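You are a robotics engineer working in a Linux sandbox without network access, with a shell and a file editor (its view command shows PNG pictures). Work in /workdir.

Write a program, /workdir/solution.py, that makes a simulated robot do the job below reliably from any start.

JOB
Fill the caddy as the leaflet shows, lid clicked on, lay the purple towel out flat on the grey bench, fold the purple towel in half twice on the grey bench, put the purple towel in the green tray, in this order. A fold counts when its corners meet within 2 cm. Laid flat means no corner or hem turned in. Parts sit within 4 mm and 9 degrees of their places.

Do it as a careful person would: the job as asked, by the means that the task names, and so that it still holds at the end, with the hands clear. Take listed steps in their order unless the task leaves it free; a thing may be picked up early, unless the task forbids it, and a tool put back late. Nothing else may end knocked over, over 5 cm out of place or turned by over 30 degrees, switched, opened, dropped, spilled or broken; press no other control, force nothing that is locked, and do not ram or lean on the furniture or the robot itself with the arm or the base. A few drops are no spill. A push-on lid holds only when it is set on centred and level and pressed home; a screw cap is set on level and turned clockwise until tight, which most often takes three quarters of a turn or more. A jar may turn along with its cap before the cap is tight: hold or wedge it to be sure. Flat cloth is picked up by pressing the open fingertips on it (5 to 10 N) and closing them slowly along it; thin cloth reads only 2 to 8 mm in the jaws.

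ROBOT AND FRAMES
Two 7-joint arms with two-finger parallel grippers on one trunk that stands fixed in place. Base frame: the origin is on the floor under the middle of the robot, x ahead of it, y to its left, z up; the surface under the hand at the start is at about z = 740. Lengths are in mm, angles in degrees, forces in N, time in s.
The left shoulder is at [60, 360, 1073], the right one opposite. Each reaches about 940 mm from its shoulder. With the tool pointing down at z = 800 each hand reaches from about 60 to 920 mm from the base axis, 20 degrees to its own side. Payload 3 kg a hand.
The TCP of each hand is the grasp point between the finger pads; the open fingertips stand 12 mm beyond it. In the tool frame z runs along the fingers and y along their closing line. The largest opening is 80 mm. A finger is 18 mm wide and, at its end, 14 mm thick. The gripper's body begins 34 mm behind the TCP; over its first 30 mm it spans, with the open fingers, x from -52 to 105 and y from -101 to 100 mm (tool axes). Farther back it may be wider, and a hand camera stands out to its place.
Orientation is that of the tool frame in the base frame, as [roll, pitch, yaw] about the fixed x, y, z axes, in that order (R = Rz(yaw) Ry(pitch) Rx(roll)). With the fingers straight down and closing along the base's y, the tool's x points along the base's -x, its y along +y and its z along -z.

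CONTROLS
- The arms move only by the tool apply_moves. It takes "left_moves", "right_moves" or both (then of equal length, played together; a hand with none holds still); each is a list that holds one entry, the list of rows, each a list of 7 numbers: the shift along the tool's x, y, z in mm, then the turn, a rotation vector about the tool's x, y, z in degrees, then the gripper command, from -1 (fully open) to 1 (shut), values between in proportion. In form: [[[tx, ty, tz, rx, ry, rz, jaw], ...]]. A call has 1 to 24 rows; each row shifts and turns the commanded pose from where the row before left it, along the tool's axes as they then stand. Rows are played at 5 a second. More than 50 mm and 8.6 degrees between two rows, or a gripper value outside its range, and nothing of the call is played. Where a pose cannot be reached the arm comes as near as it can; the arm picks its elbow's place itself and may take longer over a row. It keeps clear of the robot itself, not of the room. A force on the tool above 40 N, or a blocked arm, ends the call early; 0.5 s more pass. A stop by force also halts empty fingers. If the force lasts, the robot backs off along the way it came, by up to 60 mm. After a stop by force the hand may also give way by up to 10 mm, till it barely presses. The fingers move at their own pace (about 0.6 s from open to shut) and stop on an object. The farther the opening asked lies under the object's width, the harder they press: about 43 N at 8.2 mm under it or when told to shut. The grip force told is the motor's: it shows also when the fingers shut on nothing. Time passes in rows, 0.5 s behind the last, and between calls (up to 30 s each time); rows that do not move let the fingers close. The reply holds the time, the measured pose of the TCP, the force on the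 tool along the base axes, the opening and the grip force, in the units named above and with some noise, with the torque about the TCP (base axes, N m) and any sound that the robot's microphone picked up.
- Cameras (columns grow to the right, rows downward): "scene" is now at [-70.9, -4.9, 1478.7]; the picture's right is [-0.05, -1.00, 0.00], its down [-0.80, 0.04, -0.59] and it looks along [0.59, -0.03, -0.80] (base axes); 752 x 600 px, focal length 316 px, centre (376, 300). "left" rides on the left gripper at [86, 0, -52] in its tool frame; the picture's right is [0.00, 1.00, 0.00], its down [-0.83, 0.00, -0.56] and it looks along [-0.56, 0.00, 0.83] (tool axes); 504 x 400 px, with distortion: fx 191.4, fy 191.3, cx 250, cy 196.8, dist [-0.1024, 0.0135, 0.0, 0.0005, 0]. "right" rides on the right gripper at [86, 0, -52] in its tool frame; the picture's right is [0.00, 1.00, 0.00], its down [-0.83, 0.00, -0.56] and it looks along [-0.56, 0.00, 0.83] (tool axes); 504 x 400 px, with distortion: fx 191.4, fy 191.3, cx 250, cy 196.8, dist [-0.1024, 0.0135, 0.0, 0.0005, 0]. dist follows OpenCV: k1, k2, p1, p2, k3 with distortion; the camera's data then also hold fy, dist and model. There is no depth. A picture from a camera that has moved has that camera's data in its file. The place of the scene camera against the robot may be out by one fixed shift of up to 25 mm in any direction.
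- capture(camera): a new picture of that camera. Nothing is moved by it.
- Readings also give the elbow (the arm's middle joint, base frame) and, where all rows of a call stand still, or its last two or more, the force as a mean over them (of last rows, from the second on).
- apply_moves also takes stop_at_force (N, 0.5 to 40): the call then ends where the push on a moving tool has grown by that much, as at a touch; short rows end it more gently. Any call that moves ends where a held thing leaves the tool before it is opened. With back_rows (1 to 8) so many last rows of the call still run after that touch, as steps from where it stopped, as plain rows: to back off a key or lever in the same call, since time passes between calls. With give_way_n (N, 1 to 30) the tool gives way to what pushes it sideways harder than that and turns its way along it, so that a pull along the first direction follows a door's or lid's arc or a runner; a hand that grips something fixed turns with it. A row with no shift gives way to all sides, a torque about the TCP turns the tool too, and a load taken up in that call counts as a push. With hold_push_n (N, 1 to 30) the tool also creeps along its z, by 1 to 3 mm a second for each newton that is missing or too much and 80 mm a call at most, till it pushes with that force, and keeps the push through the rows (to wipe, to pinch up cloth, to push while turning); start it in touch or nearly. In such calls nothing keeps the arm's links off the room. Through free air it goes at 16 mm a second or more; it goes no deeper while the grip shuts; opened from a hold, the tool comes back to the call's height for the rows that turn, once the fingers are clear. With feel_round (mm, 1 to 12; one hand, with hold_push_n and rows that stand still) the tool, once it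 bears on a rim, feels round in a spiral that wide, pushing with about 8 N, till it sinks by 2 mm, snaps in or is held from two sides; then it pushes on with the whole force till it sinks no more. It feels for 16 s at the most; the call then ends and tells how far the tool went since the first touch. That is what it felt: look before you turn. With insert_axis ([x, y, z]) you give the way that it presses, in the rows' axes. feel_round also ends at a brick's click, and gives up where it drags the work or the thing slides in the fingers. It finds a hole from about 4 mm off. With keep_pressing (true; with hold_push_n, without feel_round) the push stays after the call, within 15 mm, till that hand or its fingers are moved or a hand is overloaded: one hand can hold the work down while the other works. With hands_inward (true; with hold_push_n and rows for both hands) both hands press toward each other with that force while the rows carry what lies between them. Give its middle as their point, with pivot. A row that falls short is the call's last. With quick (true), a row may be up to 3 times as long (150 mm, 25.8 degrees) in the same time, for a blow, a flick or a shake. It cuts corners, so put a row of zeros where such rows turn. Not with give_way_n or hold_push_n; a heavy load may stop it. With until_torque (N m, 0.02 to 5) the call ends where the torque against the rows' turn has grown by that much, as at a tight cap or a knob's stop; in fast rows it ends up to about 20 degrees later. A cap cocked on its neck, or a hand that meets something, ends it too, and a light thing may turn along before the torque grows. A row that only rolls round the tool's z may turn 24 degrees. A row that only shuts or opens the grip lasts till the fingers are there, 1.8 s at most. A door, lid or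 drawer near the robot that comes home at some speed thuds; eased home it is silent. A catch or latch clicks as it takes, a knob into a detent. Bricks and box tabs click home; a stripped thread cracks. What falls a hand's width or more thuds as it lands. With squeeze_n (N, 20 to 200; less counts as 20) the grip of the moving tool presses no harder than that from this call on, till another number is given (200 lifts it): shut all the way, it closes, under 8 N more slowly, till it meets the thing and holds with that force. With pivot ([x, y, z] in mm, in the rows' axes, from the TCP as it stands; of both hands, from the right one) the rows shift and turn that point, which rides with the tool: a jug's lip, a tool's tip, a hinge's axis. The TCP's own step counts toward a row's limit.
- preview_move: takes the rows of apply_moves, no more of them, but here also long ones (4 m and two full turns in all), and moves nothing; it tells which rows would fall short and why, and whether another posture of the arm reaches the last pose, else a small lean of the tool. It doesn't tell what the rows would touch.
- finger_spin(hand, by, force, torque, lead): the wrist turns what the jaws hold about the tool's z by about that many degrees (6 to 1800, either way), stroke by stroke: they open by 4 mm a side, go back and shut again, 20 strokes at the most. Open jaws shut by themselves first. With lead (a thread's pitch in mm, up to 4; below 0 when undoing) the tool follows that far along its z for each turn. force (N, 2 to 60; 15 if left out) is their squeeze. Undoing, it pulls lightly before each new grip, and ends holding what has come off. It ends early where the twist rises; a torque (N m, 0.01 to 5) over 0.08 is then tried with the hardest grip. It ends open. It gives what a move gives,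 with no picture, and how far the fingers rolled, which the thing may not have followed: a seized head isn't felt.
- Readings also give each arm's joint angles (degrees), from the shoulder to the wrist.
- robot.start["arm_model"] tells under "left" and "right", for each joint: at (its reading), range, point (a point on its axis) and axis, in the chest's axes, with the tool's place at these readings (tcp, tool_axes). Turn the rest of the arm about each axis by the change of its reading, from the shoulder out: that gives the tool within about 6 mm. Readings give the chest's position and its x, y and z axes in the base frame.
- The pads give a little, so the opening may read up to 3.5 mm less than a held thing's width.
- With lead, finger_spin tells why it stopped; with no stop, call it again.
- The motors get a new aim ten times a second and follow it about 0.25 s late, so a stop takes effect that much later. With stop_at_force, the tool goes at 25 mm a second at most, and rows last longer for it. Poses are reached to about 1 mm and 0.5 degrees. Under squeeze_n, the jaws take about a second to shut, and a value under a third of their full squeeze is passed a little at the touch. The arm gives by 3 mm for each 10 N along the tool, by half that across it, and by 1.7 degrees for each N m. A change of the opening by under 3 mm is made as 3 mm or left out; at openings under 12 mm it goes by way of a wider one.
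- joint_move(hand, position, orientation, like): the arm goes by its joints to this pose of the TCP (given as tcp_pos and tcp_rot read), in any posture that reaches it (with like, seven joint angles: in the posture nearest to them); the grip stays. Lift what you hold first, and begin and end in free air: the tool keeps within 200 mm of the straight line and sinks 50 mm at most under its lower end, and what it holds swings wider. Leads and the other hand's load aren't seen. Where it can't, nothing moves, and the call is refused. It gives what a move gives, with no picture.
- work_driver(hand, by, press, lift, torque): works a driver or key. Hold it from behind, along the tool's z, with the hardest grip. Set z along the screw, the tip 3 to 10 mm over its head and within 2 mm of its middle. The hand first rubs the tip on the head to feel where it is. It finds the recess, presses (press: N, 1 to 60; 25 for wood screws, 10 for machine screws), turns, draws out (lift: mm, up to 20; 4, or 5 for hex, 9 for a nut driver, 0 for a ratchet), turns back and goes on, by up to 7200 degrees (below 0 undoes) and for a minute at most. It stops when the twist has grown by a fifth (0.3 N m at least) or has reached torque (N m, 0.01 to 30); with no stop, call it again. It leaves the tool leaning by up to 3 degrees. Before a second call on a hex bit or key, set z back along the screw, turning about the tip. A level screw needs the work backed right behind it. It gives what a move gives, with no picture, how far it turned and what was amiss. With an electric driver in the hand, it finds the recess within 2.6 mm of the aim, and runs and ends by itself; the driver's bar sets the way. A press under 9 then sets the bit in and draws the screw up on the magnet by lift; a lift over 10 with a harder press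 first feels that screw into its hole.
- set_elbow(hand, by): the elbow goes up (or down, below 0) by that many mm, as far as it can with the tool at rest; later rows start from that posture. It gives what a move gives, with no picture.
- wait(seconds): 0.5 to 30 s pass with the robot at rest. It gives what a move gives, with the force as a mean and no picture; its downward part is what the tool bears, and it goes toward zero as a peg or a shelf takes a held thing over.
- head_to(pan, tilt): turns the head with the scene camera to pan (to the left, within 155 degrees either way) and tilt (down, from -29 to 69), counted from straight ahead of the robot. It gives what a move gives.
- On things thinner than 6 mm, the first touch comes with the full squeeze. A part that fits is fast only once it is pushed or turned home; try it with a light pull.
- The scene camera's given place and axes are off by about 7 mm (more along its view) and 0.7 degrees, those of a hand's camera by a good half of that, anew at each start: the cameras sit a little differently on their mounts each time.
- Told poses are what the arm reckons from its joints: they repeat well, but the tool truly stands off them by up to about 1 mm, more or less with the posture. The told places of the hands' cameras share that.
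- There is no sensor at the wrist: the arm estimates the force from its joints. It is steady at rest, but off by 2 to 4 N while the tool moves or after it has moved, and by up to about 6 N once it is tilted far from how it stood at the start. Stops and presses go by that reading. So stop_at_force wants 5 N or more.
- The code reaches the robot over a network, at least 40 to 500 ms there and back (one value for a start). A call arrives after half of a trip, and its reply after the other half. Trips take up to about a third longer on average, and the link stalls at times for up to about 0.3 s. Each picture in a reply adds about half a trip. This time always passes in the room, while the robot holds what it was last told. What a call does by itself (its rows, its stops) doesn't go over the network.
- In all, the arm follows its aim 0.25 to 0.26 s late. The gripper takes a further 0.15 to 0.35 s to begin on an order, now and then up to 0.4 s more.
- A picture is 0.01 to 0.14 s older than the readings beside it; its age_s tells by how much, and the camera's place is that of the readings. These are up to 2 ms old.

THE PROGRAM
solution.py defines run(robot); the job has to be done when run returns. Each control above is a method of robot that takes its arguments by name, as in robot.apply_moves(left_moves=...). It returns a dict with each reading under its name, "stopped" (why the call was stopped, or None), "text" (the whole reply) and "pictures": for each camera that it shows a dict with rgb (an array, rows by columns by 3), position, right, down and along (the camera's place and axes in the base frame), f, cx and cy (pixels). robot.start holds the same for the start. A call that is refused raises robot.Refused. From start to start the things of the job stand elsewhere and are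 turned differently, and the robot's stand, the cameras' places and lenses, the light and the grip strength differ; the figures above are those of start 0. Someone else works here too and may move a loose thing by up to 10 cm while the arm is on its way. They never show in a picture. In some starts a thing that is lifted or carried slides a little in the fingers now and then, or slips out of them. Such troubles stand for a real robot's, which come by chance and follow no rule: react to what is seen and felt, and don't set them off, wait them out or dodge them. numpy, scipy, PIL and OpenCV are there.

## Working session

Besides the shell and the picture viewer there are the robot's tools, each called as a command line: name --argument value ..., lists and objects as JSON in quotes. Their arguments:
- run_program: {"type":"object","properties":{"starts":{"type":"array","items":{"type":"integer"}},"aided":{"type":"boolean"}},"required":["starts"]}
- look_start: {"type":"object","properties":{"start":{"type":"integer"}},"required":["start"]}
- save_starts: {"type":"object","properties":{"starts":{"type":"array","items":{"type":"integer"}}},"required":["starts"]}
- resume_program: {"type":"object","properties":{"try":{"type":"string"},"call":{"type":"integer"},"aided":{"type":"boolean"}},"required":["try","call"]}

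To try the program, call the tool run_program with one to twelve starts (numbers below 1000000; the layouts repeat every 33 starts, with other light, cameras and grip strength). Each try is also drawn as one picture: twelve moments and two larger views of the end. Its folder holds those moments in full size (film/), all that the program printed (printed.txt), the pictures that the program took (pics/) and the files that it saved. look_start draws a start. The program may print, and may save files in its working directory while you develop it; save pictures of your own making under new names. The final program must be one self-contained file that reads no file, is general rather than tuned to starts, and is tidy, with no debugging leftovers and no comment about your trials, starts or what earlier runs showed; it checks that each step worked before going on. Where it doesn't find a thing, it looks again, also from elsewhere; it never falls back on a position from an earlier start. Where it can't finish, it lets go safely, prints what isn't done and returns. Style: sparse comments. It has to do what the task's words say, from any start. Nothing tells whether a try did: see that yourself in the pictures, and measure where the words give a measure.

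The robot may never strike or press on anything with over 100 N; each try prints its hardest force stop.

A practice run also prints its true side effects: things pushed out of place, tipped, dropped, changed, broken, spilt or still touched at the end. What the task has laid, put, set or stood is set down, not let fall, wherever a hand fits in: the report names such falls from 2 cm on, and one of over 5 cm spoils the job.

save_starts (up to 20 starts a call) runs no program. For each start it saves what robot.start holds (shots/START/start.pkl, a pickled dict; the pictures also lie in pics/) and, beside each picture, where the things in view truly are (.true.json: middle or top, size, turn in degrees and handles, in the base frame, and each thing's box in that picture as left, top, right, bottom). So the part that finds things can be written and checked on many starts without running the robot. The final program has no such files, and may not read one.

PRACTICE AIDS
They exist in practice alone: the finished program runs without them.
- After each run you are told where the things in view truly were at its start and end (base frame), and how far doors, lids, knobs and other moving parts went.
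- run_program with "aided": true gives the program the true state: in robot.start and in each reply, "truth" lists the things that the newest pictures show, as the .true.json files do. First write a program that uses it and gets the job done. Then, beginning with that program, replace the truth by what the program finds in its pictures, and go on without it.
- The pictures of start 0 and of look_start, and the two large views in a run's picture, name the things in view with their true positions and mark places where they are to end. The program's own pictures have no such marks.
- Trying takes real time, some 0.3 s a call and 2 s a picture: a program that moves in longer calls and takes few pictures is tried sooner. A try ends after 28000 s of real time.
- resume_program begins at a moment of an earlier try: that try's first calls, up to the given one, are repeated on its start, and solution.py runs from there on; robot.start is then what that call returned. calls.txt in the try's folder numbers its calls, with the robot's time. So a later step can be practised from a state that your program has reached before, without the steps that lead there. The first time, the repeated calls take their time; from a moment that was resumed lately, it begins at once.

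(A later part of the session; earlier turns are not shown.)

```bash
cd /workdir; wc -l src/*.py; cat src/10_core.py src/20_rig.py
```

```text
  223 src/10_core.py
  111 src/20_rig.py
  202 src/30_view.py
  182 src/40_room.py
   57 src/45_search.py
   75 src/50_parts.py
  494 src/60_filling.py
  348 src/70_towel.py
   28 src/80_job.py
 1720 total
"""Fills the manicure caddy, then spreads, folds and puts away the purple towel. Lengths in mm, angles in degrees."""
import functools
import itertools

import cv2
import numpy as np
from scipy import ndimage
from scipy.spatial import ConvexHull
from scipy.spatial.transform import Rotation

BENCH = 740.0
UP = np.array([0.0, 0.0, 1.0])
TIP = 12.0


class Trouble(Exception):
    """A step cannot be finished."""


class Slip(Exception):
    """What was to be held is not in the fingers."""


def say(*words):
    print(*words, flush=True)


# ---------------------------------------------------------------- geometry

def vec(*parts):
    return np.concatenate(parts, axis=None).astype(float)


def norm(v):
    return float(np.linalg.norm(v))


def unit(v):
    v = np.asarray(v, float)
    return v / max(norm(v), 1e-9)


def across(v):
    return np.array([-v[1], v[0]])


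def heading(v):
    return float(np.degrees(np.arctan2(v[1], v[0])))


def toward(angle):
    return np.array([np.cos(np.radians(angle)), np.sin(np.radians(angle))])


def wrap(angle, period=360.0):
    return (angle + period / 2) % period - period / 2


def turn(rotvec):
    return cv2.Rodrigues(np.radians(np.asarray(rotvec, float)))[0]


def turn_of(R):
    sine = np.array([R[2, 1] - R[1, 2], R[0, 2] - R[2, 0], R[1, 0] - R[0, 1]]) / 2
    cosine = (np.trace(R) - 1) / 2
    if cosine < -0.9:
        return Rotation.from_matrix(R).as_rotvec(degrees=True)
    return np.degrees(np.arctan2(norm(sine), cosine)) * unit(sine)


def yawed(angle):
    return turn([0, 0, angle])


def down(yaw, pitch=0.0, roll=0.0):
    """Tool pointing down with its camera looking towards yaw; pitch lifts the camera's side."""
    return yawed(yaw) @ np.diag([-1.0, 1.0, -1.0]) @ turn([0, pitch, 0]) @ turn([roll, 0, 0])


class Pose:
    def __init__(self, p, R=None):
        self.p = np.array(p, float)
        self.R = np.eye(3) if R is None else np.array(R, float)

    def __mul__(self, other):
        return Pose(self.p + self.R @ other.p, self.R @ other.R)

    def __call__(self, points):
        return np.asarray(points, float) @ self.R.T + self.p

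    def inv(self):
        return Pose(-self.R.T @ self.p, self.R.T)

    def shifted(self, by):
        return Pose(self.p + by, self.R)

    def at_height(self, z):
        return Pose(vec(self.p[:2], z), self.R)

    def nudged(self, step):
        return Pose(self.p + step[:3], turn(step[3:]) @ self.R)

    def offset_to(self, other):
        return vec(other.p - self.p, turn_of(other.R @ self.R.T))

    def steps_to(self, other, n):
        whole = self.offset_to(other)
        return [self.nudged(whole * (i + 1) / n) for i in range(n)]

    def count_to(self, other, mm, degrees):
        whole = self.offset_to(other)
        return int(max(1, np.ceil(norm(whole[:3]) / mm), np.ceil(norm(whole[3:]) / degrees)))

    @property
    def tilt(self):
        return float(np.degrees(np.arccos(np.clip(self.R[2, 2], -1, 1))))


def ring(radius, z, count=32):
    angles = np.arange(count) * 2 * np.pi / count
    return np.c_[radius * np.cos(angles), radius * np.sin(angles), np.full(count, z)]


def lathe(*profile):
    return np.vstack([ring(radius, z) for z, radius in profile])


def cuboid(half_x, half_y, *levels):
    return np.array([[x, y, z] for z in levels for x, y in ((half_x, half_y), (-half_x, half_y), (-half_x, -half_y), (half_x, -half_y))], float)


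def lattice(*spans, step=7.0):
    axes = [np.linspace(low, high, int(np.ceil(abs(high - low) / step)) + 1) for low, high in spans]
    return np.stack(np.meshgrid(*axes), -1).reshape(-1, len(spans))


def hull_order(points):
    return cv2.convexHull(np.ascontiguousarray(points[:, :2], np.float32), returnPoints=False)[:, 0]


# ---------------------------------------------------------------- arms

class Chain:
    """Kinematics of one arm, for choosing postures and foreseeing where its elbow goes."""

    def __init__(self, model, chest):
        self.zero = np.array(model["at"], float)
        self.limits = np.array(model["range"], float)
        self.points = np.array(model["point"], float) + chest
        self.axes = np.array([unit(a) for a in model["axis"]])
        self.tool = Pose(np.array(model["tcp"]) + chest, Rotation.from_matrix(np.array(model["tool_axes"]).T).as_matrix())
        self.shoulder = self.points[0]
        self.side = np.sign(self.shoulder[1])

    def forward(self, q):
        R, t = np.eye(3), np.zeros(3)
        points, axes = np.empty((7, 3)), np.empty((7, 3))
        for i in range(7):
            points[i], axes[i] = R @ self.points[i] + t, R @ self.axes[i]
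            step = turn(axes[i] * (q[i] - self.zero[i]))
            R, t = step @ R, step @ (t - points[i]) + points[i]
        return Pose(t, R) * self.tool, points, axes

    def converge(self, q, goal, inward=None, rounds=2):
        """Smallest joint change to a pose; with inward, the elbow also stands that far in from the arm's plane."""
        q = np.array(q, float)
        side = vec(-self.side * across(unit(goal.p[:2] - self.shoulder[:2])), 0)
        for _ in range(rounds):
            tool, points, axes = self.forward(q)
            error = tool.offset_to(goal)
            jacobian = np.vstack([np.radians(np.cross(axes, tool.p - points).T), axes.T])
            if inward is not None:
                row = np.radians(np.cross(axes, points[3] - points) @ side) * (np.arange(7) < 3)
                jacobian = np.vstack([jacobian, row])
                error = vec(error, inward - (points[3] - self.shoulder) @ side)
            if norm(error) < 0.05:
                break
            step = jacobian.T @ np.linalg.solve(jacobian @ jacobian.T + 1e-3 * np.eye(len(error)), error)
            q += step * min(1.0, 25 / np.abs(step).max())
        return q, norm(error)

    def posture(self, goal, inward):
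        reach = goal.p[:2] - self.shoulder[:2]
        bearing = heading(reach)
        facing = heading(np.cross(goal.R[:, 1], UP))
        lean = np.clip((norm(reach) - 450) / 5, -30, 50)
        swing = np.degrees(np.arcsin(min(inward / 330, 1)))
        sense = np.sign(self.axes[0, 2])
        roll = (-self.side * -1 * (facing - bearing) + 209) % 360 - 209
        first = np.degrees(np.arctan2(swing, lean)) if swing else 0.0
        seeds = [[sense * bearing, lean, 0, 130, 0, 45, roll]]
        if swing:
            fold = wrap(first, 180)
            seeds.insert(0, [sense * bearing + fold, np.hypot(lean, swing) * (1 if abs(first) <= 90 else -1), -fold, 130, 0, 45, roll])
        found = []
        for seed in seeds:
            q, error = self.converge(seed, goal, inward, 14)
            q[6] = (q[6] + 225) % 360 - 225
            if error < 0.5 and self.slack(q) > 0:
                found.append(q)
        return max(found, key=self.slack) if found else None

    def slack(self, q):
        return float(np.minimum(q - self.limits[:, 0], self.limits[:, 1] - q).min())

    def follow(self, q, poses):
        """The postures passed through on straight moves to these poses; None where that fails."""
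        here, passed = self.forward(q)[0], [np.array(q, float)]
        for pose in poses:
            for step in here.steps_to(pose, here.count_to(pose, 40, 15)):
                q, error = self.converge(q, step, rounds=3)
                if error > 3:
                    return None
                passed.append(q)
            here = pose
        return passed

    def outermost(self, q):
        """The least y that the arm's links take up."""
        _, points, axes = self.forward(q)
        elbow = points[3, 1] - 75 * abs(axes[3, 1]) - 60
        wrist = points[4, 1] - 70 * abs(axes[5, 1]) - 55
        return min(elbow, wrist, points[6, 1] - 60)


class Hand:
    def __init__(self, rig, name):
        self.rig, self.name = rig, name
        self.chain = rig.chains[name]
        self.aim = self.pose
        self.opening = 80.0 if self.gap > 78 else self.gap if self.grip < 5 else 0.0
        self.mount, self.casts = np.zeros(6), []
        self.load = np.empty((0, 3))

    def reading(self, key):
        return np.array(self.rig.state[f"{self.name}_{key}"], float)

    @property
    def pose(self):
        return Pose(self.reading("tcp_pos"), Rotation.from_euler("xyz", self.reading("tcp_rot"), degrees=True).as_matrix())

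    @property
    def yaw(self):
        return heading(np.cross(self.aim.R[:, 1], UP))

    @property
    def gap(self):
        return float(self.reading("finger_gap"))

    @property
    def grip(self):
        return float(self.reading("grasp_force"))

    @property
    def force(self):
        return self.reading("wrist_force")

    @property
    def joints(self):
        return self.reading("joint angles")

    def move(self, *stations, **options):
        return self.rig.move({self: stations}, **options)

    def jaws(self, *openings, **options):
        return self.rig.move({self: [(self.aim, opening) for opening in openings]}, **options)

    def settle(self, goal, within=0.6):
        """Works off what friction in the joints leaves of a move."""
        for _ in range(4):
            error = self.pose.offset_to(goal)
            if norm(error[:2]) < within and abs(error[2]) < 2 * within and norm(error[3:]) < within:
                break
            self.move(self.aim.nudged(0.6 * error))

    def look(self):
        return View(self.rig.call("capture", camera=self.name)["pictures"][self.name], self, self.pose, self.gap)

    def swing(self, goal, like):
        """Goes by the joints, in short legs: on a long one the arm may make a detour that does not heed the room."""
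        postures = np.linspace(self.joints, like, int(np.abs(like - self.joints).max() // 75) + 2)[1:]
        for pose, q in zip([self.chain.forward(q)[0] for q in postures[:-1]] + [goal], postures):
            rotation = Rotation.from_matrix(pose.R).as_euler("xyz", degrees=True)
            try:
                reply = self.rig.call("joint_move", hand=self.name, position=pose.p.tolist(), orientation=rotation.tolist(), like=q.tolist())
            except self.rig.robot.Refused:
                return None
            self.aim = self.pose if reply["stopped"] else pose
            if reply["stopped"]:
                break
        return reply


class Rig:
    def __init__(self, robot):
        self.robot, self.state = robot, robot.start
        chest = np.array(self.state["chest position"], float)
        self.chains = {name: Chain(self.state["arm_model"][name], chest) for name in ("left", "right")}
        self.left, self.right = Hand(self, "left"), Hand(self, "right")

    def call(self, control, **arguments):
        reply = getattr(self.robot, control)(**arguments)
        if "left_tcp_pos" in reply:
            self.state = reply
        return reply

    def move(self, ways, mm=45.0, degrees=8.0, **options):
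        """Leads hands through stations in step; a station is a pose, or a pose and an opening."""
        plans = {hand: [(hand.aim, hand.opening)] for hand in ways}
        for stations in zip(*ways.values()):
            goals = [s if isinstance(s, tuple) else (s, plans[hand][-1][1]) for hand, s in zip(ways, stations)]
            count = max(plans[hand][-1][0].count_to(goal[0], mm, degrees) for hand, goal in zip(ways, goals))
            for plan, (pose, opening) in zip(plans.values(), goals):
                plan += zip(plan[-1][0].steps_to(pose, count), np.linspace(plan[-1][1], opening, count + 1)[1:])
        heard = ""
        for first in range(0, len(plan) - 1, 24):
            rows = {}
            for hand, plan in plans.items():
                part = plan[first:first + 25]
                steps = [(before.inv() * after, opening) for (before, _), (after, opening) in zip(part, part[1:])]
                rows[f"{hand.name}_moves"] = [[vec(s.p, turn_of(s.R), np.clip(1 - opening / 40, -1, 1)).round(4).tolist() for s, opening in steps]]
                hand.aim, hand.opening = part[-1]
            reply = self.call("apply_moves", **rows, **options)
            heard += reply["text"]
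            if "out of reach" in reply["text"]:
                reply = dict(reply, stopped="out of reach")
            for hand in ways:
                if reply["stopped"]:
                    hand.aim = hand.pose
                elif "hold_push_n" in options:
                    hand.aim = Pose(hand.pose([0, 0, 0.3 * options["hold_push_n"]]), hand.aim.R)
            if reply["stopped"]:
                break
        return dict(reply, text=heard)
```

```bash
cd /workdir; cat src/40_room.py src/80_job.py
```

```text
# ---------------------------------------------------------------- keeping clear

GRIPPER_BODY = np.vstack([lattice((-24, 24), (-102, 102), (-34, -34)), lattice((-31, 31), (-102, 102), (-62, -62)),
                          lattice((-54, -26), (-20, 20), (-44, -44)), lattice((70, 110), (-20, 20), (-43, -43)),
                          lattice((30, 112), (-20, 20), (-68, -68)), lattice((-54, -54), (-20, 20), (-90, -50)), ring(52, -100), ring(60, -150), ring(55, -240)])
TAME, CRAMPED = 40.0, 200.0


@functools.lru_cache(64)
def gripper_points(opening):
    finger = np.vstack([lattice((-w, w), (0, thick), (z, z), step=5) for z, w, thick in ((TIP, 9, 14), (-8, 11, 17), (-28, 13, 26))])
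    finger[:, 1] += opening / 2
    return np.vstack([finger, finger * [1, -1, 1], GRIPPER_BODY])


def body_of(hand):
    return np.vstack([gripper_points(hand.opening), hand.load])


class Prism:
    """The space under some points."""

    def __init__(self, points):
        self.hull = points[hull_order(points), :2]
        self.top = float(points[:, 2].max())
        self.centre = self.hull.mean(0)
        self.radius = float(np.linalg.norm(self.hull - self.centre, axis=1).max())
        sides = [unit(across(a - b)) for a, b in zip(self.hull, np.roll(self.hull, -1, 0))]
        self.normals = np.array(sides + [toward(angle) for angle in range(0, 360, 45)])
        self.offsets = (self.hull @ self.normals.T).max(0)

    def aside(self, points):
        return (self.normals @ points[:, :2].T - self.offsets[:, None]).max(0)

    def near(self, points, within):
        return points[(np.abs(points[:, 0] - self.centre[0]) < self.radius + within) & (np.abs(points[:, 1] - self.centre[1]) < self.radius + within)]

    def distance(self, points, most=30.0):
        points = self.near(points[points[:, 2] < self.top + most], most)
        return float(np.maximum(self.aside(points), points[:, 2] - self.top).min(initial=most))


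class Room:
    """What is known to stand about, and ways for the hands that keep clear of it."""

    def __init__(self, rig):
        self.rig = rig
        right = rig.right
        self.wall = min(-540.0, right.pose(gripper_points(80))[:, 1].min() - 15, right.chain.outermost(right.joints) - 15)
        self.floors, self.seen = {}, {}
        self.things = {"robot": [Prism(ring(70, 1150) + vec(chain.shoulder[:2], 0)) for chain in rig.chains.values()]}

    def note(self, thing, pose):
        thing.pose = pose
        solids = [piece for piece in thing.pieces if piece.solid]
        self.seen[thing.name] = [(piece, pose) for piece in solids]
        self.things[thing.name] = [Prism(pose(piece.points)) for piece in solids]

    def forget(self, name):
        self.things.pop(name, None)
        self.seen.pop(name, None)

    def screens(self, *but):
        return [screen for name, screens in self.seen.items() if name not in but for screen in screens]

    def level(self, places):
        """The height of what a thing at these places would lie on."""
        return np.max([np.full(len(places), BENCH)] + [(floor.aside(places) < 0) * floor.top for floor in self.floors.values()], axis=0)

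    def obstacles(self, but=()):
        return [prism for name, prisms in self.things.items() if name not in but for prism in prisms]

    def clearance(self, points, but=(), wall=True):
        if points[:, 2].min() < BENCH + 1 or any(floor.distance(points, 2) < 1 for floor in self.floors.values()):
            return -1.0
        return min([points[:, 1].min() - self.wall - 4 if wall else 30] + [prism.distance(points) for prism in self.obstacles(but)])

    def headroom(self, poses, hand, margin, but=()):
        """The lowest height at which the tool can pass over these poses; infinite if it would meet the wall."""
        body = body_of(hand)
        way = poses[:1] + [step for a, b in zip(poses, poses[1:]) for step in a.steps_to(b, a.count_to(b, 12, 6))]
        points = np.vstack([pose.at_height(0)(body) for pose in way])
        if points[:, 1].min() < min(self.wall + 5, poses[0](body)[:, 1].min() - 1 if poses[1:] else np.inf):
            return np.inf
        height = BENCH + margin - points[:, 2].min()
        for prism in self.obstacles(but) + list(self.floors.values()):
            near = prism.near(points, 10)
            height = max(height, prism.top + margin - near[prism.aside(near) < 10, 2].min(initial=np.inf))
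        return height

    def twist(self, hand, postures):
        """How contorted and cramped the arm gets in these postures; infinite if it cannot take them or would touch the wall."""
        chain = hand.chain
        if postures is None:
            return np.inf
        slack, space = min(map(chain.slack, postures)), min(map(chain.outermost, postures)) - self.wall
        if slack < min(0, chain.slack(hand.joints) - 0.3) or space < min(0, chain.outermost(hand.joints) - self.wall - 2):
            return np.inf
        return max(max(abs(q[2]), abs(q[4]) - 55) for q in postures) + CRAMPED * (slack < 1.5 or space < 12)

    def posture_for(self, hand, poses):
        """The least contorted posture from which these poses can be passed, and its twist."""
        best = None, np.inf
        for inward in (0, 60, 120, 220):
            q = hand.chain.posture(poses[0], inward)
            if q is not None and best[1] > abs(q[2]):
                best = min(best, (q, self.twist(hand, hand.chain.follow(q, poses[1:]))), key=lambda one: one[1])
            if best[1] < TAME:
                break
        return best

    def straight_way(self, hand, goal, then, limit, margin, but):
        start = hand.aim
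        for bends in ([], [Pose(start.p, goal.R)], [Pose(goal.p, start.R)]):
            height = self.headroom([start, *bends, goal], hand, margin, but)
            if height < np.inf:
                way = [pose.at_height(max(height, pose.p[2])) for pose in (start, *bends, goal)] + [goal]
                if self.twist(hand, hand.chain.follow(hand.joints, way + then)) < limit:
                    return way
        return None

    def swings(self, hand, goal, then, limit, margin, but):
        """Ways by the joints: the pose to rise to, the pose over the goal, and the posture there."""
        chain = hand.chain
        height = max(self.headroom([hand.aim] * 2, hand, margin, but), self.headroom([goal], hand, margin, but))
        for lifts in ((0, 0), (45, 45), (100, 100), (160, 160), (160, 45), (45, 160)) if height < np.inf else ():
            risen, over = (pose.at_height(max(height + lift, pose.p[2])) for pose, lift in zip((hand.aim, goal), lifts))
            rise, (q, twist) = chain.follow(hand.joints, [risen]), self.posture_for(hand, [over, goal, *then])
            if rise is not None and twist < limit:
                sweep = np.linspace(rise[-1], q, 30)
                clear = all(self.clearance(chain.forward(p)[0](body_of(hand)), but, False) > 0.7 * margin for p in sweep)
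                if clear and self.twist(hand, sweep) < np.inf:
                    yield risen, over, q

    def travel(self, hand, goal, then=(), margin=25.0, but=(), mm=45.0, insist=True):
        """Goes up, over and down to a pose, in a posture from which the poses in then can be reached."""
        for limit in (TAME, CRAMPED, 2 * CRAMPED):
            way = self.straight_way(hand, goal, list(then), TAME if limit < 2 * CRAMPED else limit, margin, but)
            if way:
                return hand.move(*way, mm=mm)
            for risen, over, q in self.swings(hand, goal, then, limit, margin, but):
                if hand.move(risen, mm=mm)["stopped"]:
                    return None
                reply = hand.swing(over, q)
                if reply:
                    return reply if reply["stopped"] else hand.move(goal, mm=mm)
        if insist and self.posture_for(hand, [goal, *then])[0] is not None and self.withdraw(hand):
            return self.travel(hand, goal, then, margin, but, mm, False)
        raise Trouble(f"the {hand.name} hand cannot reach {goal.p.round()}")

    def withdraw(self, hand):
        """Rises and takes an easy posture high over the bench."""
        rest = Pose(hand.chain.shoulder + [420, -90 * hand.chain.side, -20], down(0))
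        q = hand.chain.posture(rest, 0)
        for height, inward in ((230, 0), (300, 0), (300, 100), (300, 100)):
            hand.move(hand.aim.at_height(max(BENCH + height, hand.aim.p[2])).shifted([0, -inward * hand.chain.side, 0]))
            hand.aim = hand.pose
            if self.twist(hand, np.linspace(hand.joints, q, 30)) < np.inf and hand.swing(rest, q):
                return True
        return False

    def park(self, hand):
        self.travel(hand, Pose([430, 45 + hand.chain.side * 385, 1040], down(0)))

    def look_from(self, hand, poses):
        """Takes a picture from the first of these poses that can be reached, or from higher up."""
        for pose in poses:
            height = self.headroom([pose], hand, 15)
            if height < np.inf:
                try:
                    self.travel(hand, pose.at_height(max(height, pose.p[2])), margin=15)
                except Trouble:
                    continue
                return hand.look()
        raise Trouble(f"the {hand.name} hand cannot get to a place to look from")


def eye_at(point, R):
    """The tool's pose that brings its camera to this point."""
    return Pose(point - R @ [86, 0, -52], R)


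# ---------------------------------------------------------------- the job

def stand_clear(rig, room):
    """Sets down what a hand may still hold, and takes both hands away."""
    for hand in (rig.left, rig.right):
        try:
            if hand.opening == 0 and hand.gap > 1.3:
                hand.move(hand.aim.at_height(BENCH + 25), mm=5, stop_at_force=6)
                hand.move(*[(hand.aim, min(80, hand.gap + 20))] * 3, hand.aim.shifted(60 * UP))
            room.park(hand)
        except (Trouble, rig.robot.Refused):
            hand.move(hand.aim.at_height(max(hand.aim.p[2], BENCH + 200)))


def run(robot):
    rig = Rig(robot)
    room = Room(rig)
    undone = []
    for name, stage in (("filling the caddy", Filling), ("folding the towel and putting it away", Folding)):
        stand_clear(rig, room)
        try:
            stage(rig, room).run()
        except (Trouble, robot.Refused) as trouble:
            undone.append(f"{name}: {trouble}")
    stand_clear(rig, room)
    say("Not done: " + "; ".join(undone) if undone else "Done.")
```

```bash
cd /workdir; cat src/70_towel.py
```

```text
# ---------------------------------------------------------------- the towel

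LENGTH, WIDTH = 335.0, 278.0
PURPLE, GREEN = (268, 22, 0.17), (140, 32, 0.11)
FROM_HEM, FROM_SIDE = 19.5, 22.0
ONE_LAYER, TWO_LAYERS = (2.0, 5.4), (5.6, 12.5)
# The near half comes to lie on top, where it has the shorter way, so the first fold is pinched short of the middle.
SHORT = 5.5
# The inner layer of the second fold has the shorter way too; pinching askew in the first fold shifts it to make up for that.
SKEW = 4.0


class Patch:
    """The outline of something flat, anticlockwise and in steps of 2 mm, with the smallest box round it."""

    def __init__(self, view, blob, z):
        self.view, self.z = view, z
        edge = view.on_level(outline(blob), z)
        edge = ndimage.gaussian_filter1d(edge, 1.0, axis=0, mode="wrap")
        edge = edge if cv2.contourArea(edge.astype(np.float32), True) > 0 else edge[::-1]
        edge = np.vstack([edge, edge[:1]])
        run = vec(0, np.cumsum(np.linalg.norm(np.diff(edge, axis=0), axis=1)))
        self.edge = np.stack([np.interp(np.arange(0, run[-1], 2), run, axis) for axis in edge.T], 1)
        self.frame(wrap(cv2.minAreaRect(self.edge.astype(np.float32))[2], 90))

    def frame(self, yaw):
        self.yaw, self.axes = yaw, yawed(yaw)[:2, :2]
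        local = self.edge @ self.axes
        self.low, self.high = np.percentile(local, 2, axis=0), np.percentile(local, 98, axis=0)
        self.size, self.centre = self.high - self.low, self.axes @ (self.low + self.high) / 2
        return self

    def side(self, outward, offset=0.0):
        """Where the outline is met on going outward from the middle, or from a point that is offset from it."""
        start = self.centre + offset
        along = (self.edge - start) @ outward
        near = (np.abs((self.edge - start) @ across(outward)) < 30) & (along > 0)
        return start + outward * (np.median(along[near]) if near.any() else along.max())

    def squared(self):
        """Turns the box to lie along the near and the far side."""
        local = (self.edge - self.centre) @ self.axes
        inner = local[np.abs(local[:, 1]) < 0.42 * self.size[1]]
        slopes = [np.polyfit(side[:, 1], side[:, 0], 1)[0] for side in (inner[inner[:, 0] > 0], inner[inner[:, 0] < 0])]
        return self.frame(self.yaw - np.degrees(np.mean(slopes)))

    def bluntness(self):
        """How far the outline stays away from the corners of its box."""
        local = self.edge @ self.axes
        return max(np.linalg.norm(local - corner, axis=1).min() for corner in itertools.product(*zip(self.low, self.high)))

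    def corners(self):
        """For each square corner: how far along the outline it lies, its point, and the heading that halves it."""
        ahead, behind = (np.roll(self.edge, k, 0) - self.edge for k in (-16, 16))
        angles = np.degrees(np.arctan2(behind[:, 1], behind[:, 0]) - np.arctan2(ahead[:, 1], ahead[:, 0])) % 360
        found = []
        for i in np.flatnonzero((angles == ndimage.minimum_filter1d(angles, 31, mode="wrap")) & (np.abs(angles - 90) < 35)):
            arms = [self.edge.take(i + sense * np.arange(4, 22), 0, mode="wrap") for sense in (1, -1)]
            ways = [unit(arm[-6:].mean(0) - arm[:6].mean(0)) for arm in arms]
            if abs(ways[0] @ ways[1]) < 0.6:
                normals = np.array([across(way) for way in ways])
                point = np.linalg.solve(normals, [arm.mean(0) @ normal for arm, normal in zip(arms, normals)])
                if norm(point - self.edge[i]) < 10:
                    found.append((2.0 * i, point, heading(ways[0] + ways[1])))
        return found

    def near_corners(self):
        """The left and the right corner of a short hem that lies open towards the robot, or None."""
        pairs = []
        for (start, left, left_inward), (end, right, right_inward) in itertools.permutations(self.corners(), 2):
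            excess, askew = (end - start) % (2 * len(self.edge)) - WIDTH, wrap(heading(left - right) - 90)
            if abs(excess) < 30 and norm(left - right) > 180 and abs(askew) < 60:
                pairs.append((abs(excess) + abs(askew) / 3, (left, left_inward), (right, right_inward)))
        return min(pairs, key=lambda pair: pair[0])[1:] if pairs else None


def leaning(pose, way, lean):
    """The pose with the hand's body tipped towards a way, so that the fingers point back."""
    return Pose(pose.p, turn(vec(lean * across(way), 0)) @ pose.R)


class Folding:
    """Spreads the towel beside the board, folds it twice and draws it into the tray."""

    def __init__(self, rig, room):
        self.rig, self.room, self.hands = rig, room, (rig.left, rig.right)
        board = room.floors["board"].hull
        self.near, self.board_edge = board[:, 0].min() + 5, board[:, 1].max()
        self.middle = self.board_edge + 18 + WIDTH / 2
        self.towel = self.tray = None
        self.steady = False

    def choose_lane(self):
        """Between the board and the tray, and not too near the right shoulder."""
        spare = self.see_tray().edge[:, 1].min() - self.board_edge - WIDTH
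        wish = max(30, self.rig.right.chain.shoulder[1] + 150 - self.board_edge)
        self.middle = self.board_edge + max(8, min(wish, spare - 36)) + WIDTH / 2

    # -------- looking

    def observe(self, hand, colour, centre, height, level):
        """The outline of the largest thing of a colour, looking again until the whole of it shows."""
        self.room.park(self.hands[hand is self.rig.left])
        for step in ((0, 0), (0, 0), (0, 120), (100, -60), (0, 0)):
            eye = vec(centre + step, BENCH + height)
            view = self.room.look_from(hand, [eye_at(eye, down(yaw, 20)) for yaw in (0, -25 * hand.chain.side)])
            for blob in blobs(view.coloured(*colour), 1500)[:1]:
                patch = Patch(view, blob, BENCH + level)
                around = patch.centre + 1.06 * (patch.edge - patch.centre)
                if view.shows(np.c_[around, np.full(len(around), BENCH + level)]).all():
                    return patch
                centre = patch.centre
            height = min(height + 60, 440)
        return None

    def see_towel(self, centre, height=340, level=5, hand=None):
        before, self.towel = self.towel, self.observe(hand or self.rig.right, PURPLE, centre, height, level)
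        if self.towel is None:
            raise Trouble("the towel is not to be seen")
        self.steady = before is not None and norm(before.centre - self.towel.centre) + norm(before.size - self.towel.size) < 5
        return self.towel

    def see_tray(self):
        centre = self.tray.centre if self.tray else vec(self.near + 165, self.middle + 330)
        for height in (330, 420):
            tray = self.observe(self.rig.left, GREEN, centre, height, 17)
            if tray and np.abs(np.sort(tray.size) - [210, 250]).max() < 18:
                self.tray = tray
                return tray
        raise Trouble("the tray is not to be seen")

    def unmoved(self, hand):
        """Whether the towel's edge still runs past this hand where it was seen."""
        view, edge = hand.look(), self.towel.edge
        normals = np.array([unit(across(step)) for step in np.roll(edge, -4, 0) - np.roll(edge, 4, 0)])
        close = np.linalg.norm(edge - view.tool.p[:2], axis=1) < 85
        for inset in (10, -14):
            points = np.c_[edge + inset * normals, np.full(len(edge), BENCH + 6)][close]
            points = points[view.shows(points)]
            if len(points) > 10 and abs(view.sample(view.coloured(*PURPLE), view.pixels(points)[None]).mean() - (inset > 0)) > 0.4:
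                return False
        return True

    # -------- holding

    @staticmethod
    def above(hand, pose, height):
        """A pose that much higher, and far enough from the shoulder for the elbow's range."""
        away = pose.p[:2] - hand.chain.shoulder[:2]
        return pose.shifted(vec(unit(away) * max(0, 340 - norm(away)), height))

    def pinch(self, strokes, opening, least, push=7.5):
        """Presses the open fingers on the cloth, closes them slowly while each hand goes through its stroke, and lifts a little."""
        for hand in self.hands:
            if hand not in strokes:
                self.room.park(hand)
        for hand, (first, last) in reversed(strokes.items()):
            hand.jaws(opening)
            self.room.travel(hand, self.above(hand, first, 80), [first.shifted(20 * UP), first, last])
        if not (self.steady or all(self.unmoved(hand) for hand in strokes)):
            raise Slip
        self.rig.move({hand: [first.shifted(20 * UP), first] for hand, (first, _) in strokes.items()}, mm=25)
        shares = vec(np.zeros(4), np.linspace(0, 1, int(opening / 3.3))[1:], 1, 1)
        ways = {hand: [(first.nudged(share * first.offset_to(last)).shifted(0.1 * (i % 2) * first.R[:, 0]), opening * (1 - share))
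                       for i, share in enumerate(shares)] for hand, (first, last) in strokes.items()}
        if self.rig.move(ways, hold_push_n=push)["stopped"]:
            self.rig.move({hand: [(hand.aim, 0)] * 3 for hand in strokes})
        self.carry({hand: [hand.aim.at_height(BENCH + 48)] for hand in strokes}, 15, least)

    def pinch_layers(self, strokes, opening, gaps, pushes):
        """Pinches with one push after another till the fingers hold the right thickness; the last try is kept in any case."""
        for push in pushes:
            self.pinch(strokes, opening, 2.0, push)
            if push == pushes[-1] or all(gaps[0] < hand.gap < gaps[1] for hand in strokes):
                return
            self.rig.move({hand: [last] + [(last, opening)] * 3 for hand, (_, last) in strokes.items()}, mm=15)
            self.steady = True

    @staticmethod
    def scoop(edge, inward, depth, opening, leans, level, gap):
        """A stroke in which one finger pins the cloth that far in, while the other sweeps its edge up against it."""
        upright = Pose(vec(edge + depth * inward, BENCH + level), down(wrap(heading(across(inward)), 180)))
        side = np.sign(upright.R[:2, 1] @ inward)
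        return [leaning(upright, inward, -lean) * Pose([0, -side * width / 2, -TIP]) for lean, width in zip(leans, (opening, gap))]

    def carry(self, ways, mm, least=1.3):
        if self.rig.move(ways, mm=mm)["stopped"] or any(hand.gap < least for hand in ways):
            raise Slip

    def let_go(self, hands, opening):
        self.rig.move({hand: [(hand.aim, opening)] * 3 + [self.above(hand, hand.aim, 70)] for hand in hands}, mm=25)

    def abreast(self, stations):
        """Ways for both hands along the towel's sides; a station is an x, a height and a lean towards the far side."""
        # The left hand also tips outward, to keep the wrists apart.
        turns = down(-90, -7), down(np.copysign(90, self.rig.right.yaw))
        return {hand: [leaning(Pose([x, self.middle + hand.chain.side * (WIDTH / 2 - FROM_SIDE + 2), BENCH + z], R), toward(0), lean)
                       for x, z, lean in stations] for hand, R in zip(self.hands, turns)}

    def trail(self, hand):
        """Lays the towel down by the one corner that is held, so that its hems come into view."""
        side = hand.chain.side
        way = [(330, -30, 1160), (300, -15, 1110), (35, 115, BENCH + 22)]
        hand.move(*[Pose([self.near + x, self.middle + side * y, z], down(-60 * side)) for x, y, z in way], mm=25)
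        self.let_go([hand], 45)

    def recover(self):
        """Sets down whatever the fingers still hold."""
        holding = [hand for hand in self.hands if hand.opening == 0 and hand.gap > 1.3]
        for hand in self.hands:
            if hand not in holding:
                hand.move((self.above(hand, hand.aim, 40), 45))
                self.room.park(hand)
        if len(holding) == 1 and holding[0].aim.p[2] > BENCH + 130:
            self.trail(holding[0])
        elif holding:
            self.rig.move({hand: [hand.aim.at_height(BENCH + 30)] for hand in holding}, mm=20)
            self.let_go(holding, 45)

    def attempt(self, step, *things):
        try:
            step(*things)
            return True
        except Slip:
            self.recover()
            return False

    # -------- the steps

    def spread(self, towel):
        """Hangs the towel by its near corners and drapes it on the bench from the far side."""
        corners = towel.near_corners()
        if corners is None:
            return self.shake_out(towel)
        strokes = {}
        for hand, (point, inward) in zip(self.hands, corners):
            ahead = inward + 45 * hand.chain.side
            along = ahead - 90 * hand.chain.side
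            strokes[hand] = [Pose(vec(point + FROM_HEM * toward(ahead) + FROM_SIDE * toward(along), BENCH + 19), down(along))] * 2
        self.pinch_layers(strokes, 40, ONE_LAYER, (7.5, 4.5, 3.5))
        x = self.near + 50
        self.carry(self.abreast([(x + 130, 355, 0), (x + 322, 355, 0)]), 32)
        self.carry(self.abreast([(x + 305, 310, 0), (x + 250, 287, 0), (x, 45, 20)]), 20)
        self.rig.move({hand: [(hand.aim, 60)] * 3 for hand in self.hands})
        self.rig.move(self.abreast([(x - 7, 32, 15), (x - 52, 25, 15)]), mm=15)
        self.rig.move({hand: [self.above(hand, hand.aim, 70)] for hand in self.hands}, mm=25)

    def shake_out(self, towel):
        """Where no hem lies open: draws the towel out by one corner, or by its nearest point."""
        tip = towel.edge[towel.edge[:, 0].argmin()]
        _, point, inward = min(towel.corners(), key=lambda corner: corner[1][0], default=(0, tip, heading(towel.centre - tip)))
        hand = self.hands[int(point[1] < towel.centre[1])]
        stroke = [Pose(vec(point + 30 * toward(inward), BENCH + 19), down(wrap(inward + 90, 180)))] * 2
        self.pinch_layers({hand: stroke}, 40, ONE_LAYER, (7.5, 4.5, 3.5))
        self.trail(hand)

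    def fold_across(self, towel):
        """Lifts the towel by the middle of its sides, lays the two hanging halves down on each other and smooths the fold."""
        ahead, strokes = towel.axes[:, 0], {}
        for hand in self.hands:
            outward = hand.chain.side * towel.axes[:, 1]
            hems = [towel.side(sense * ahead, 95 * outward) for sense in (1, -1)]
            point = towel.side(outward) - FROM_SIDE * outward + ((np.mean(hems, axis=0) - towel.centre) @ ahead - SHORT) * ahead
            strokes[hand] = [Pose(vec(point, BENCH + 19), down(towel.yaw - 90 - SKEW))] * 2
        self.pinch(strokes, 45, 2.5)
        x = self.near + 25
        self.carry(self.abreast([(self.near + LENGTH / 2, 190, 0), (x, 190, 15)]), 20)
        way = [(2, 165, 15), (8, 145, 15), (35, 120, 8), (100, 76, -10), (150, 40, -22), (175, 30, -22), (173, 26, 22)]
        self.carry(self.abreast([(x + on, z, lean) for on, z, lean in way]), 15)
        self.rig.move({hand: [(hand.aim, opening) for opening in (13, 21, 30, 30, 30)] for hand in self.hands})
        self.rig.move(self.abreast([(x + 208, 28, 22), (x + 213, 75, 22), (x + 198, 150, 10)]), mm=12)

    def turn_over(self, hand, start, way, R, stations):
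        """Carries the held cloth over in an arc and slips off it; a station is a distance, a height and a lean."""
        self.carry({hand: [leaning(Pose(vec(start + on * way, BENCH + z), R), way, lean) for on, z, lean in stations]}, 20)
        hand.move(*[(hand.aim, 35)] * 3, hand.aim.shifted(vec(25 * way, 20)), hand.aim.shifted(vec(25 * way, 80)), mm=15)

    def fold_along(self, towel):
        """Carries both layers at the left end of the strip over to the right end."""
        hand, way = self.rig.right, -towel.squared().axes[:, 1]
        end = towel.side(-way) - 11 * towel.axes[:, 0]
        self.pinch({hand: self.scoop(end, way, 46, 54, (6, 12), 12, 5)}, 54, TWO_LAYERS[0])
        self.turn_over(hand, end, way, down(towel.yaw), [(70, 90, 0), (135, 110, 5), (203, 90, 10), (230, 56, 12)])

    def open_fold(self, towel, which):
        """Turns back the upper half of the first or the second fold, where that has not come out well."""
        hand, way, half = self.rig.right, towel.axes[:, which], (LENGTH, WIDTH)[which] / 2
        fold, R = towel.side(way), down(towel.yaw - 90 * (1 - which))
        stroke = [Pose(vec(fold - min(half - 45, towel.size[which] / 2 + 10) * way, BENCH + 21 + 10 * which), R)] * 2
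        self.pinch_layers({hand: stroke}, 42, *((TWO_LAYERS, (6, 8, 10)) if which else (ONE_LAYER, (4.5, 3.5, 5.5))))
        self.turn_over(hand, fold, way, R, [(-half / 2, 90, 0), (0, half - 25, 0), (half - 75, 85, 5), (half - 40, 45, 10)])

    def draw_in(self, towel, tray):
        """Takes the pack by its second fold and draws it over the tray's rim."""
        hand, way, inward = self.rig.left, towel.axes[:, 1], tray.axes[:, 1]
        self.pinch({hand: self.scoop(towel.side(way), -way, 38, 52, (10, 25), 22, 10)}, 52, 6.5, 10)
        rim = tray.size[1] / 2
        stations = [(-rim, 60)] * bool((tray.centre - hand.aim.p[:2]) @ inward > rim) + [(0, 60), (48, 42)]
        self.carry({hand: [hand.aim.at_height(BENCH + 60)] + [Pose(vec(tray.centre + on * inward, BENCH + z), down(tray.yaw)) for on, z in stations]}, 18)
        self.let_go([hand], 40)

    # -------- judging

    @staticmethod
    def lies_flat(towel):
        return np.abs(towel.size - [LENGTH + 2, WIDTH + 1]).max() < 10 and towel.bluntness() < 18 and area(towel.edge) > 0.95 * LENGTH * WIDTH

    @staticmethod
    def halved(towel):
        return np.all(np.abs(towel.size - [LENGTH / 2 + 2, WIDTH + 7]) < [10, 12]) and towel.bluntness() < 24

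    @staticmethod
    def quartered(towel):
        return np.all(np.abs(towel.size - [LENGTH / 2 + 6, WIDTH / 2 + 13]) < [15, 14]) and towel.bluntness() < 32

    def lay_and_fold(self):
        """Takes the next step for the shape that the towel has, until it lies folded twice."""
        views = [(LENGTH / 2, 0, 340, 5), (135, 0, 260, 8), (135, -65, 260, 12)]
        folds = 0
        for _ in range(18):
            x, y, height, level = views[folds]
            towel = self.see_towel(vec(self.near + x, self.middle + y), height, level)
            if folds == 2 and self.quartered(towel):
                return towel
            if folds and self.halved(towel):
                self.attempt(self.fold_along, towel)
                folds = 2
            elif self.lies_flat(towel):
                self.attempt(self.fold_across, towel)
                folds = 1
            elif folds and towel.size[folds - 1] < 0.65 * (LENGTH, WIDTH)[folds - 1]:
                folds -= self.attempt(self.open_fold, towel, folds - 1)
            else:
                self.attempt(self.spread, towel)
                folds = 0
        raise Trouble("the towel could not be laid flat and folded")

    def run(self):
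        self.choose_lane()
        towel = self.lay_and_fold()
        for _ in range(4):
            self.attempt(self.draw_in, towel, self.see_tray())
            towel = self.see_towel(self.tray.centre, 300, 14, self.rig.left)
            if np.all(np.abs((towel.edge - self.tray.centre) @ self.tray.axes) < self.tray.size / 2):
                return
        raise Trouble("the towel does not lie in the tray")
```

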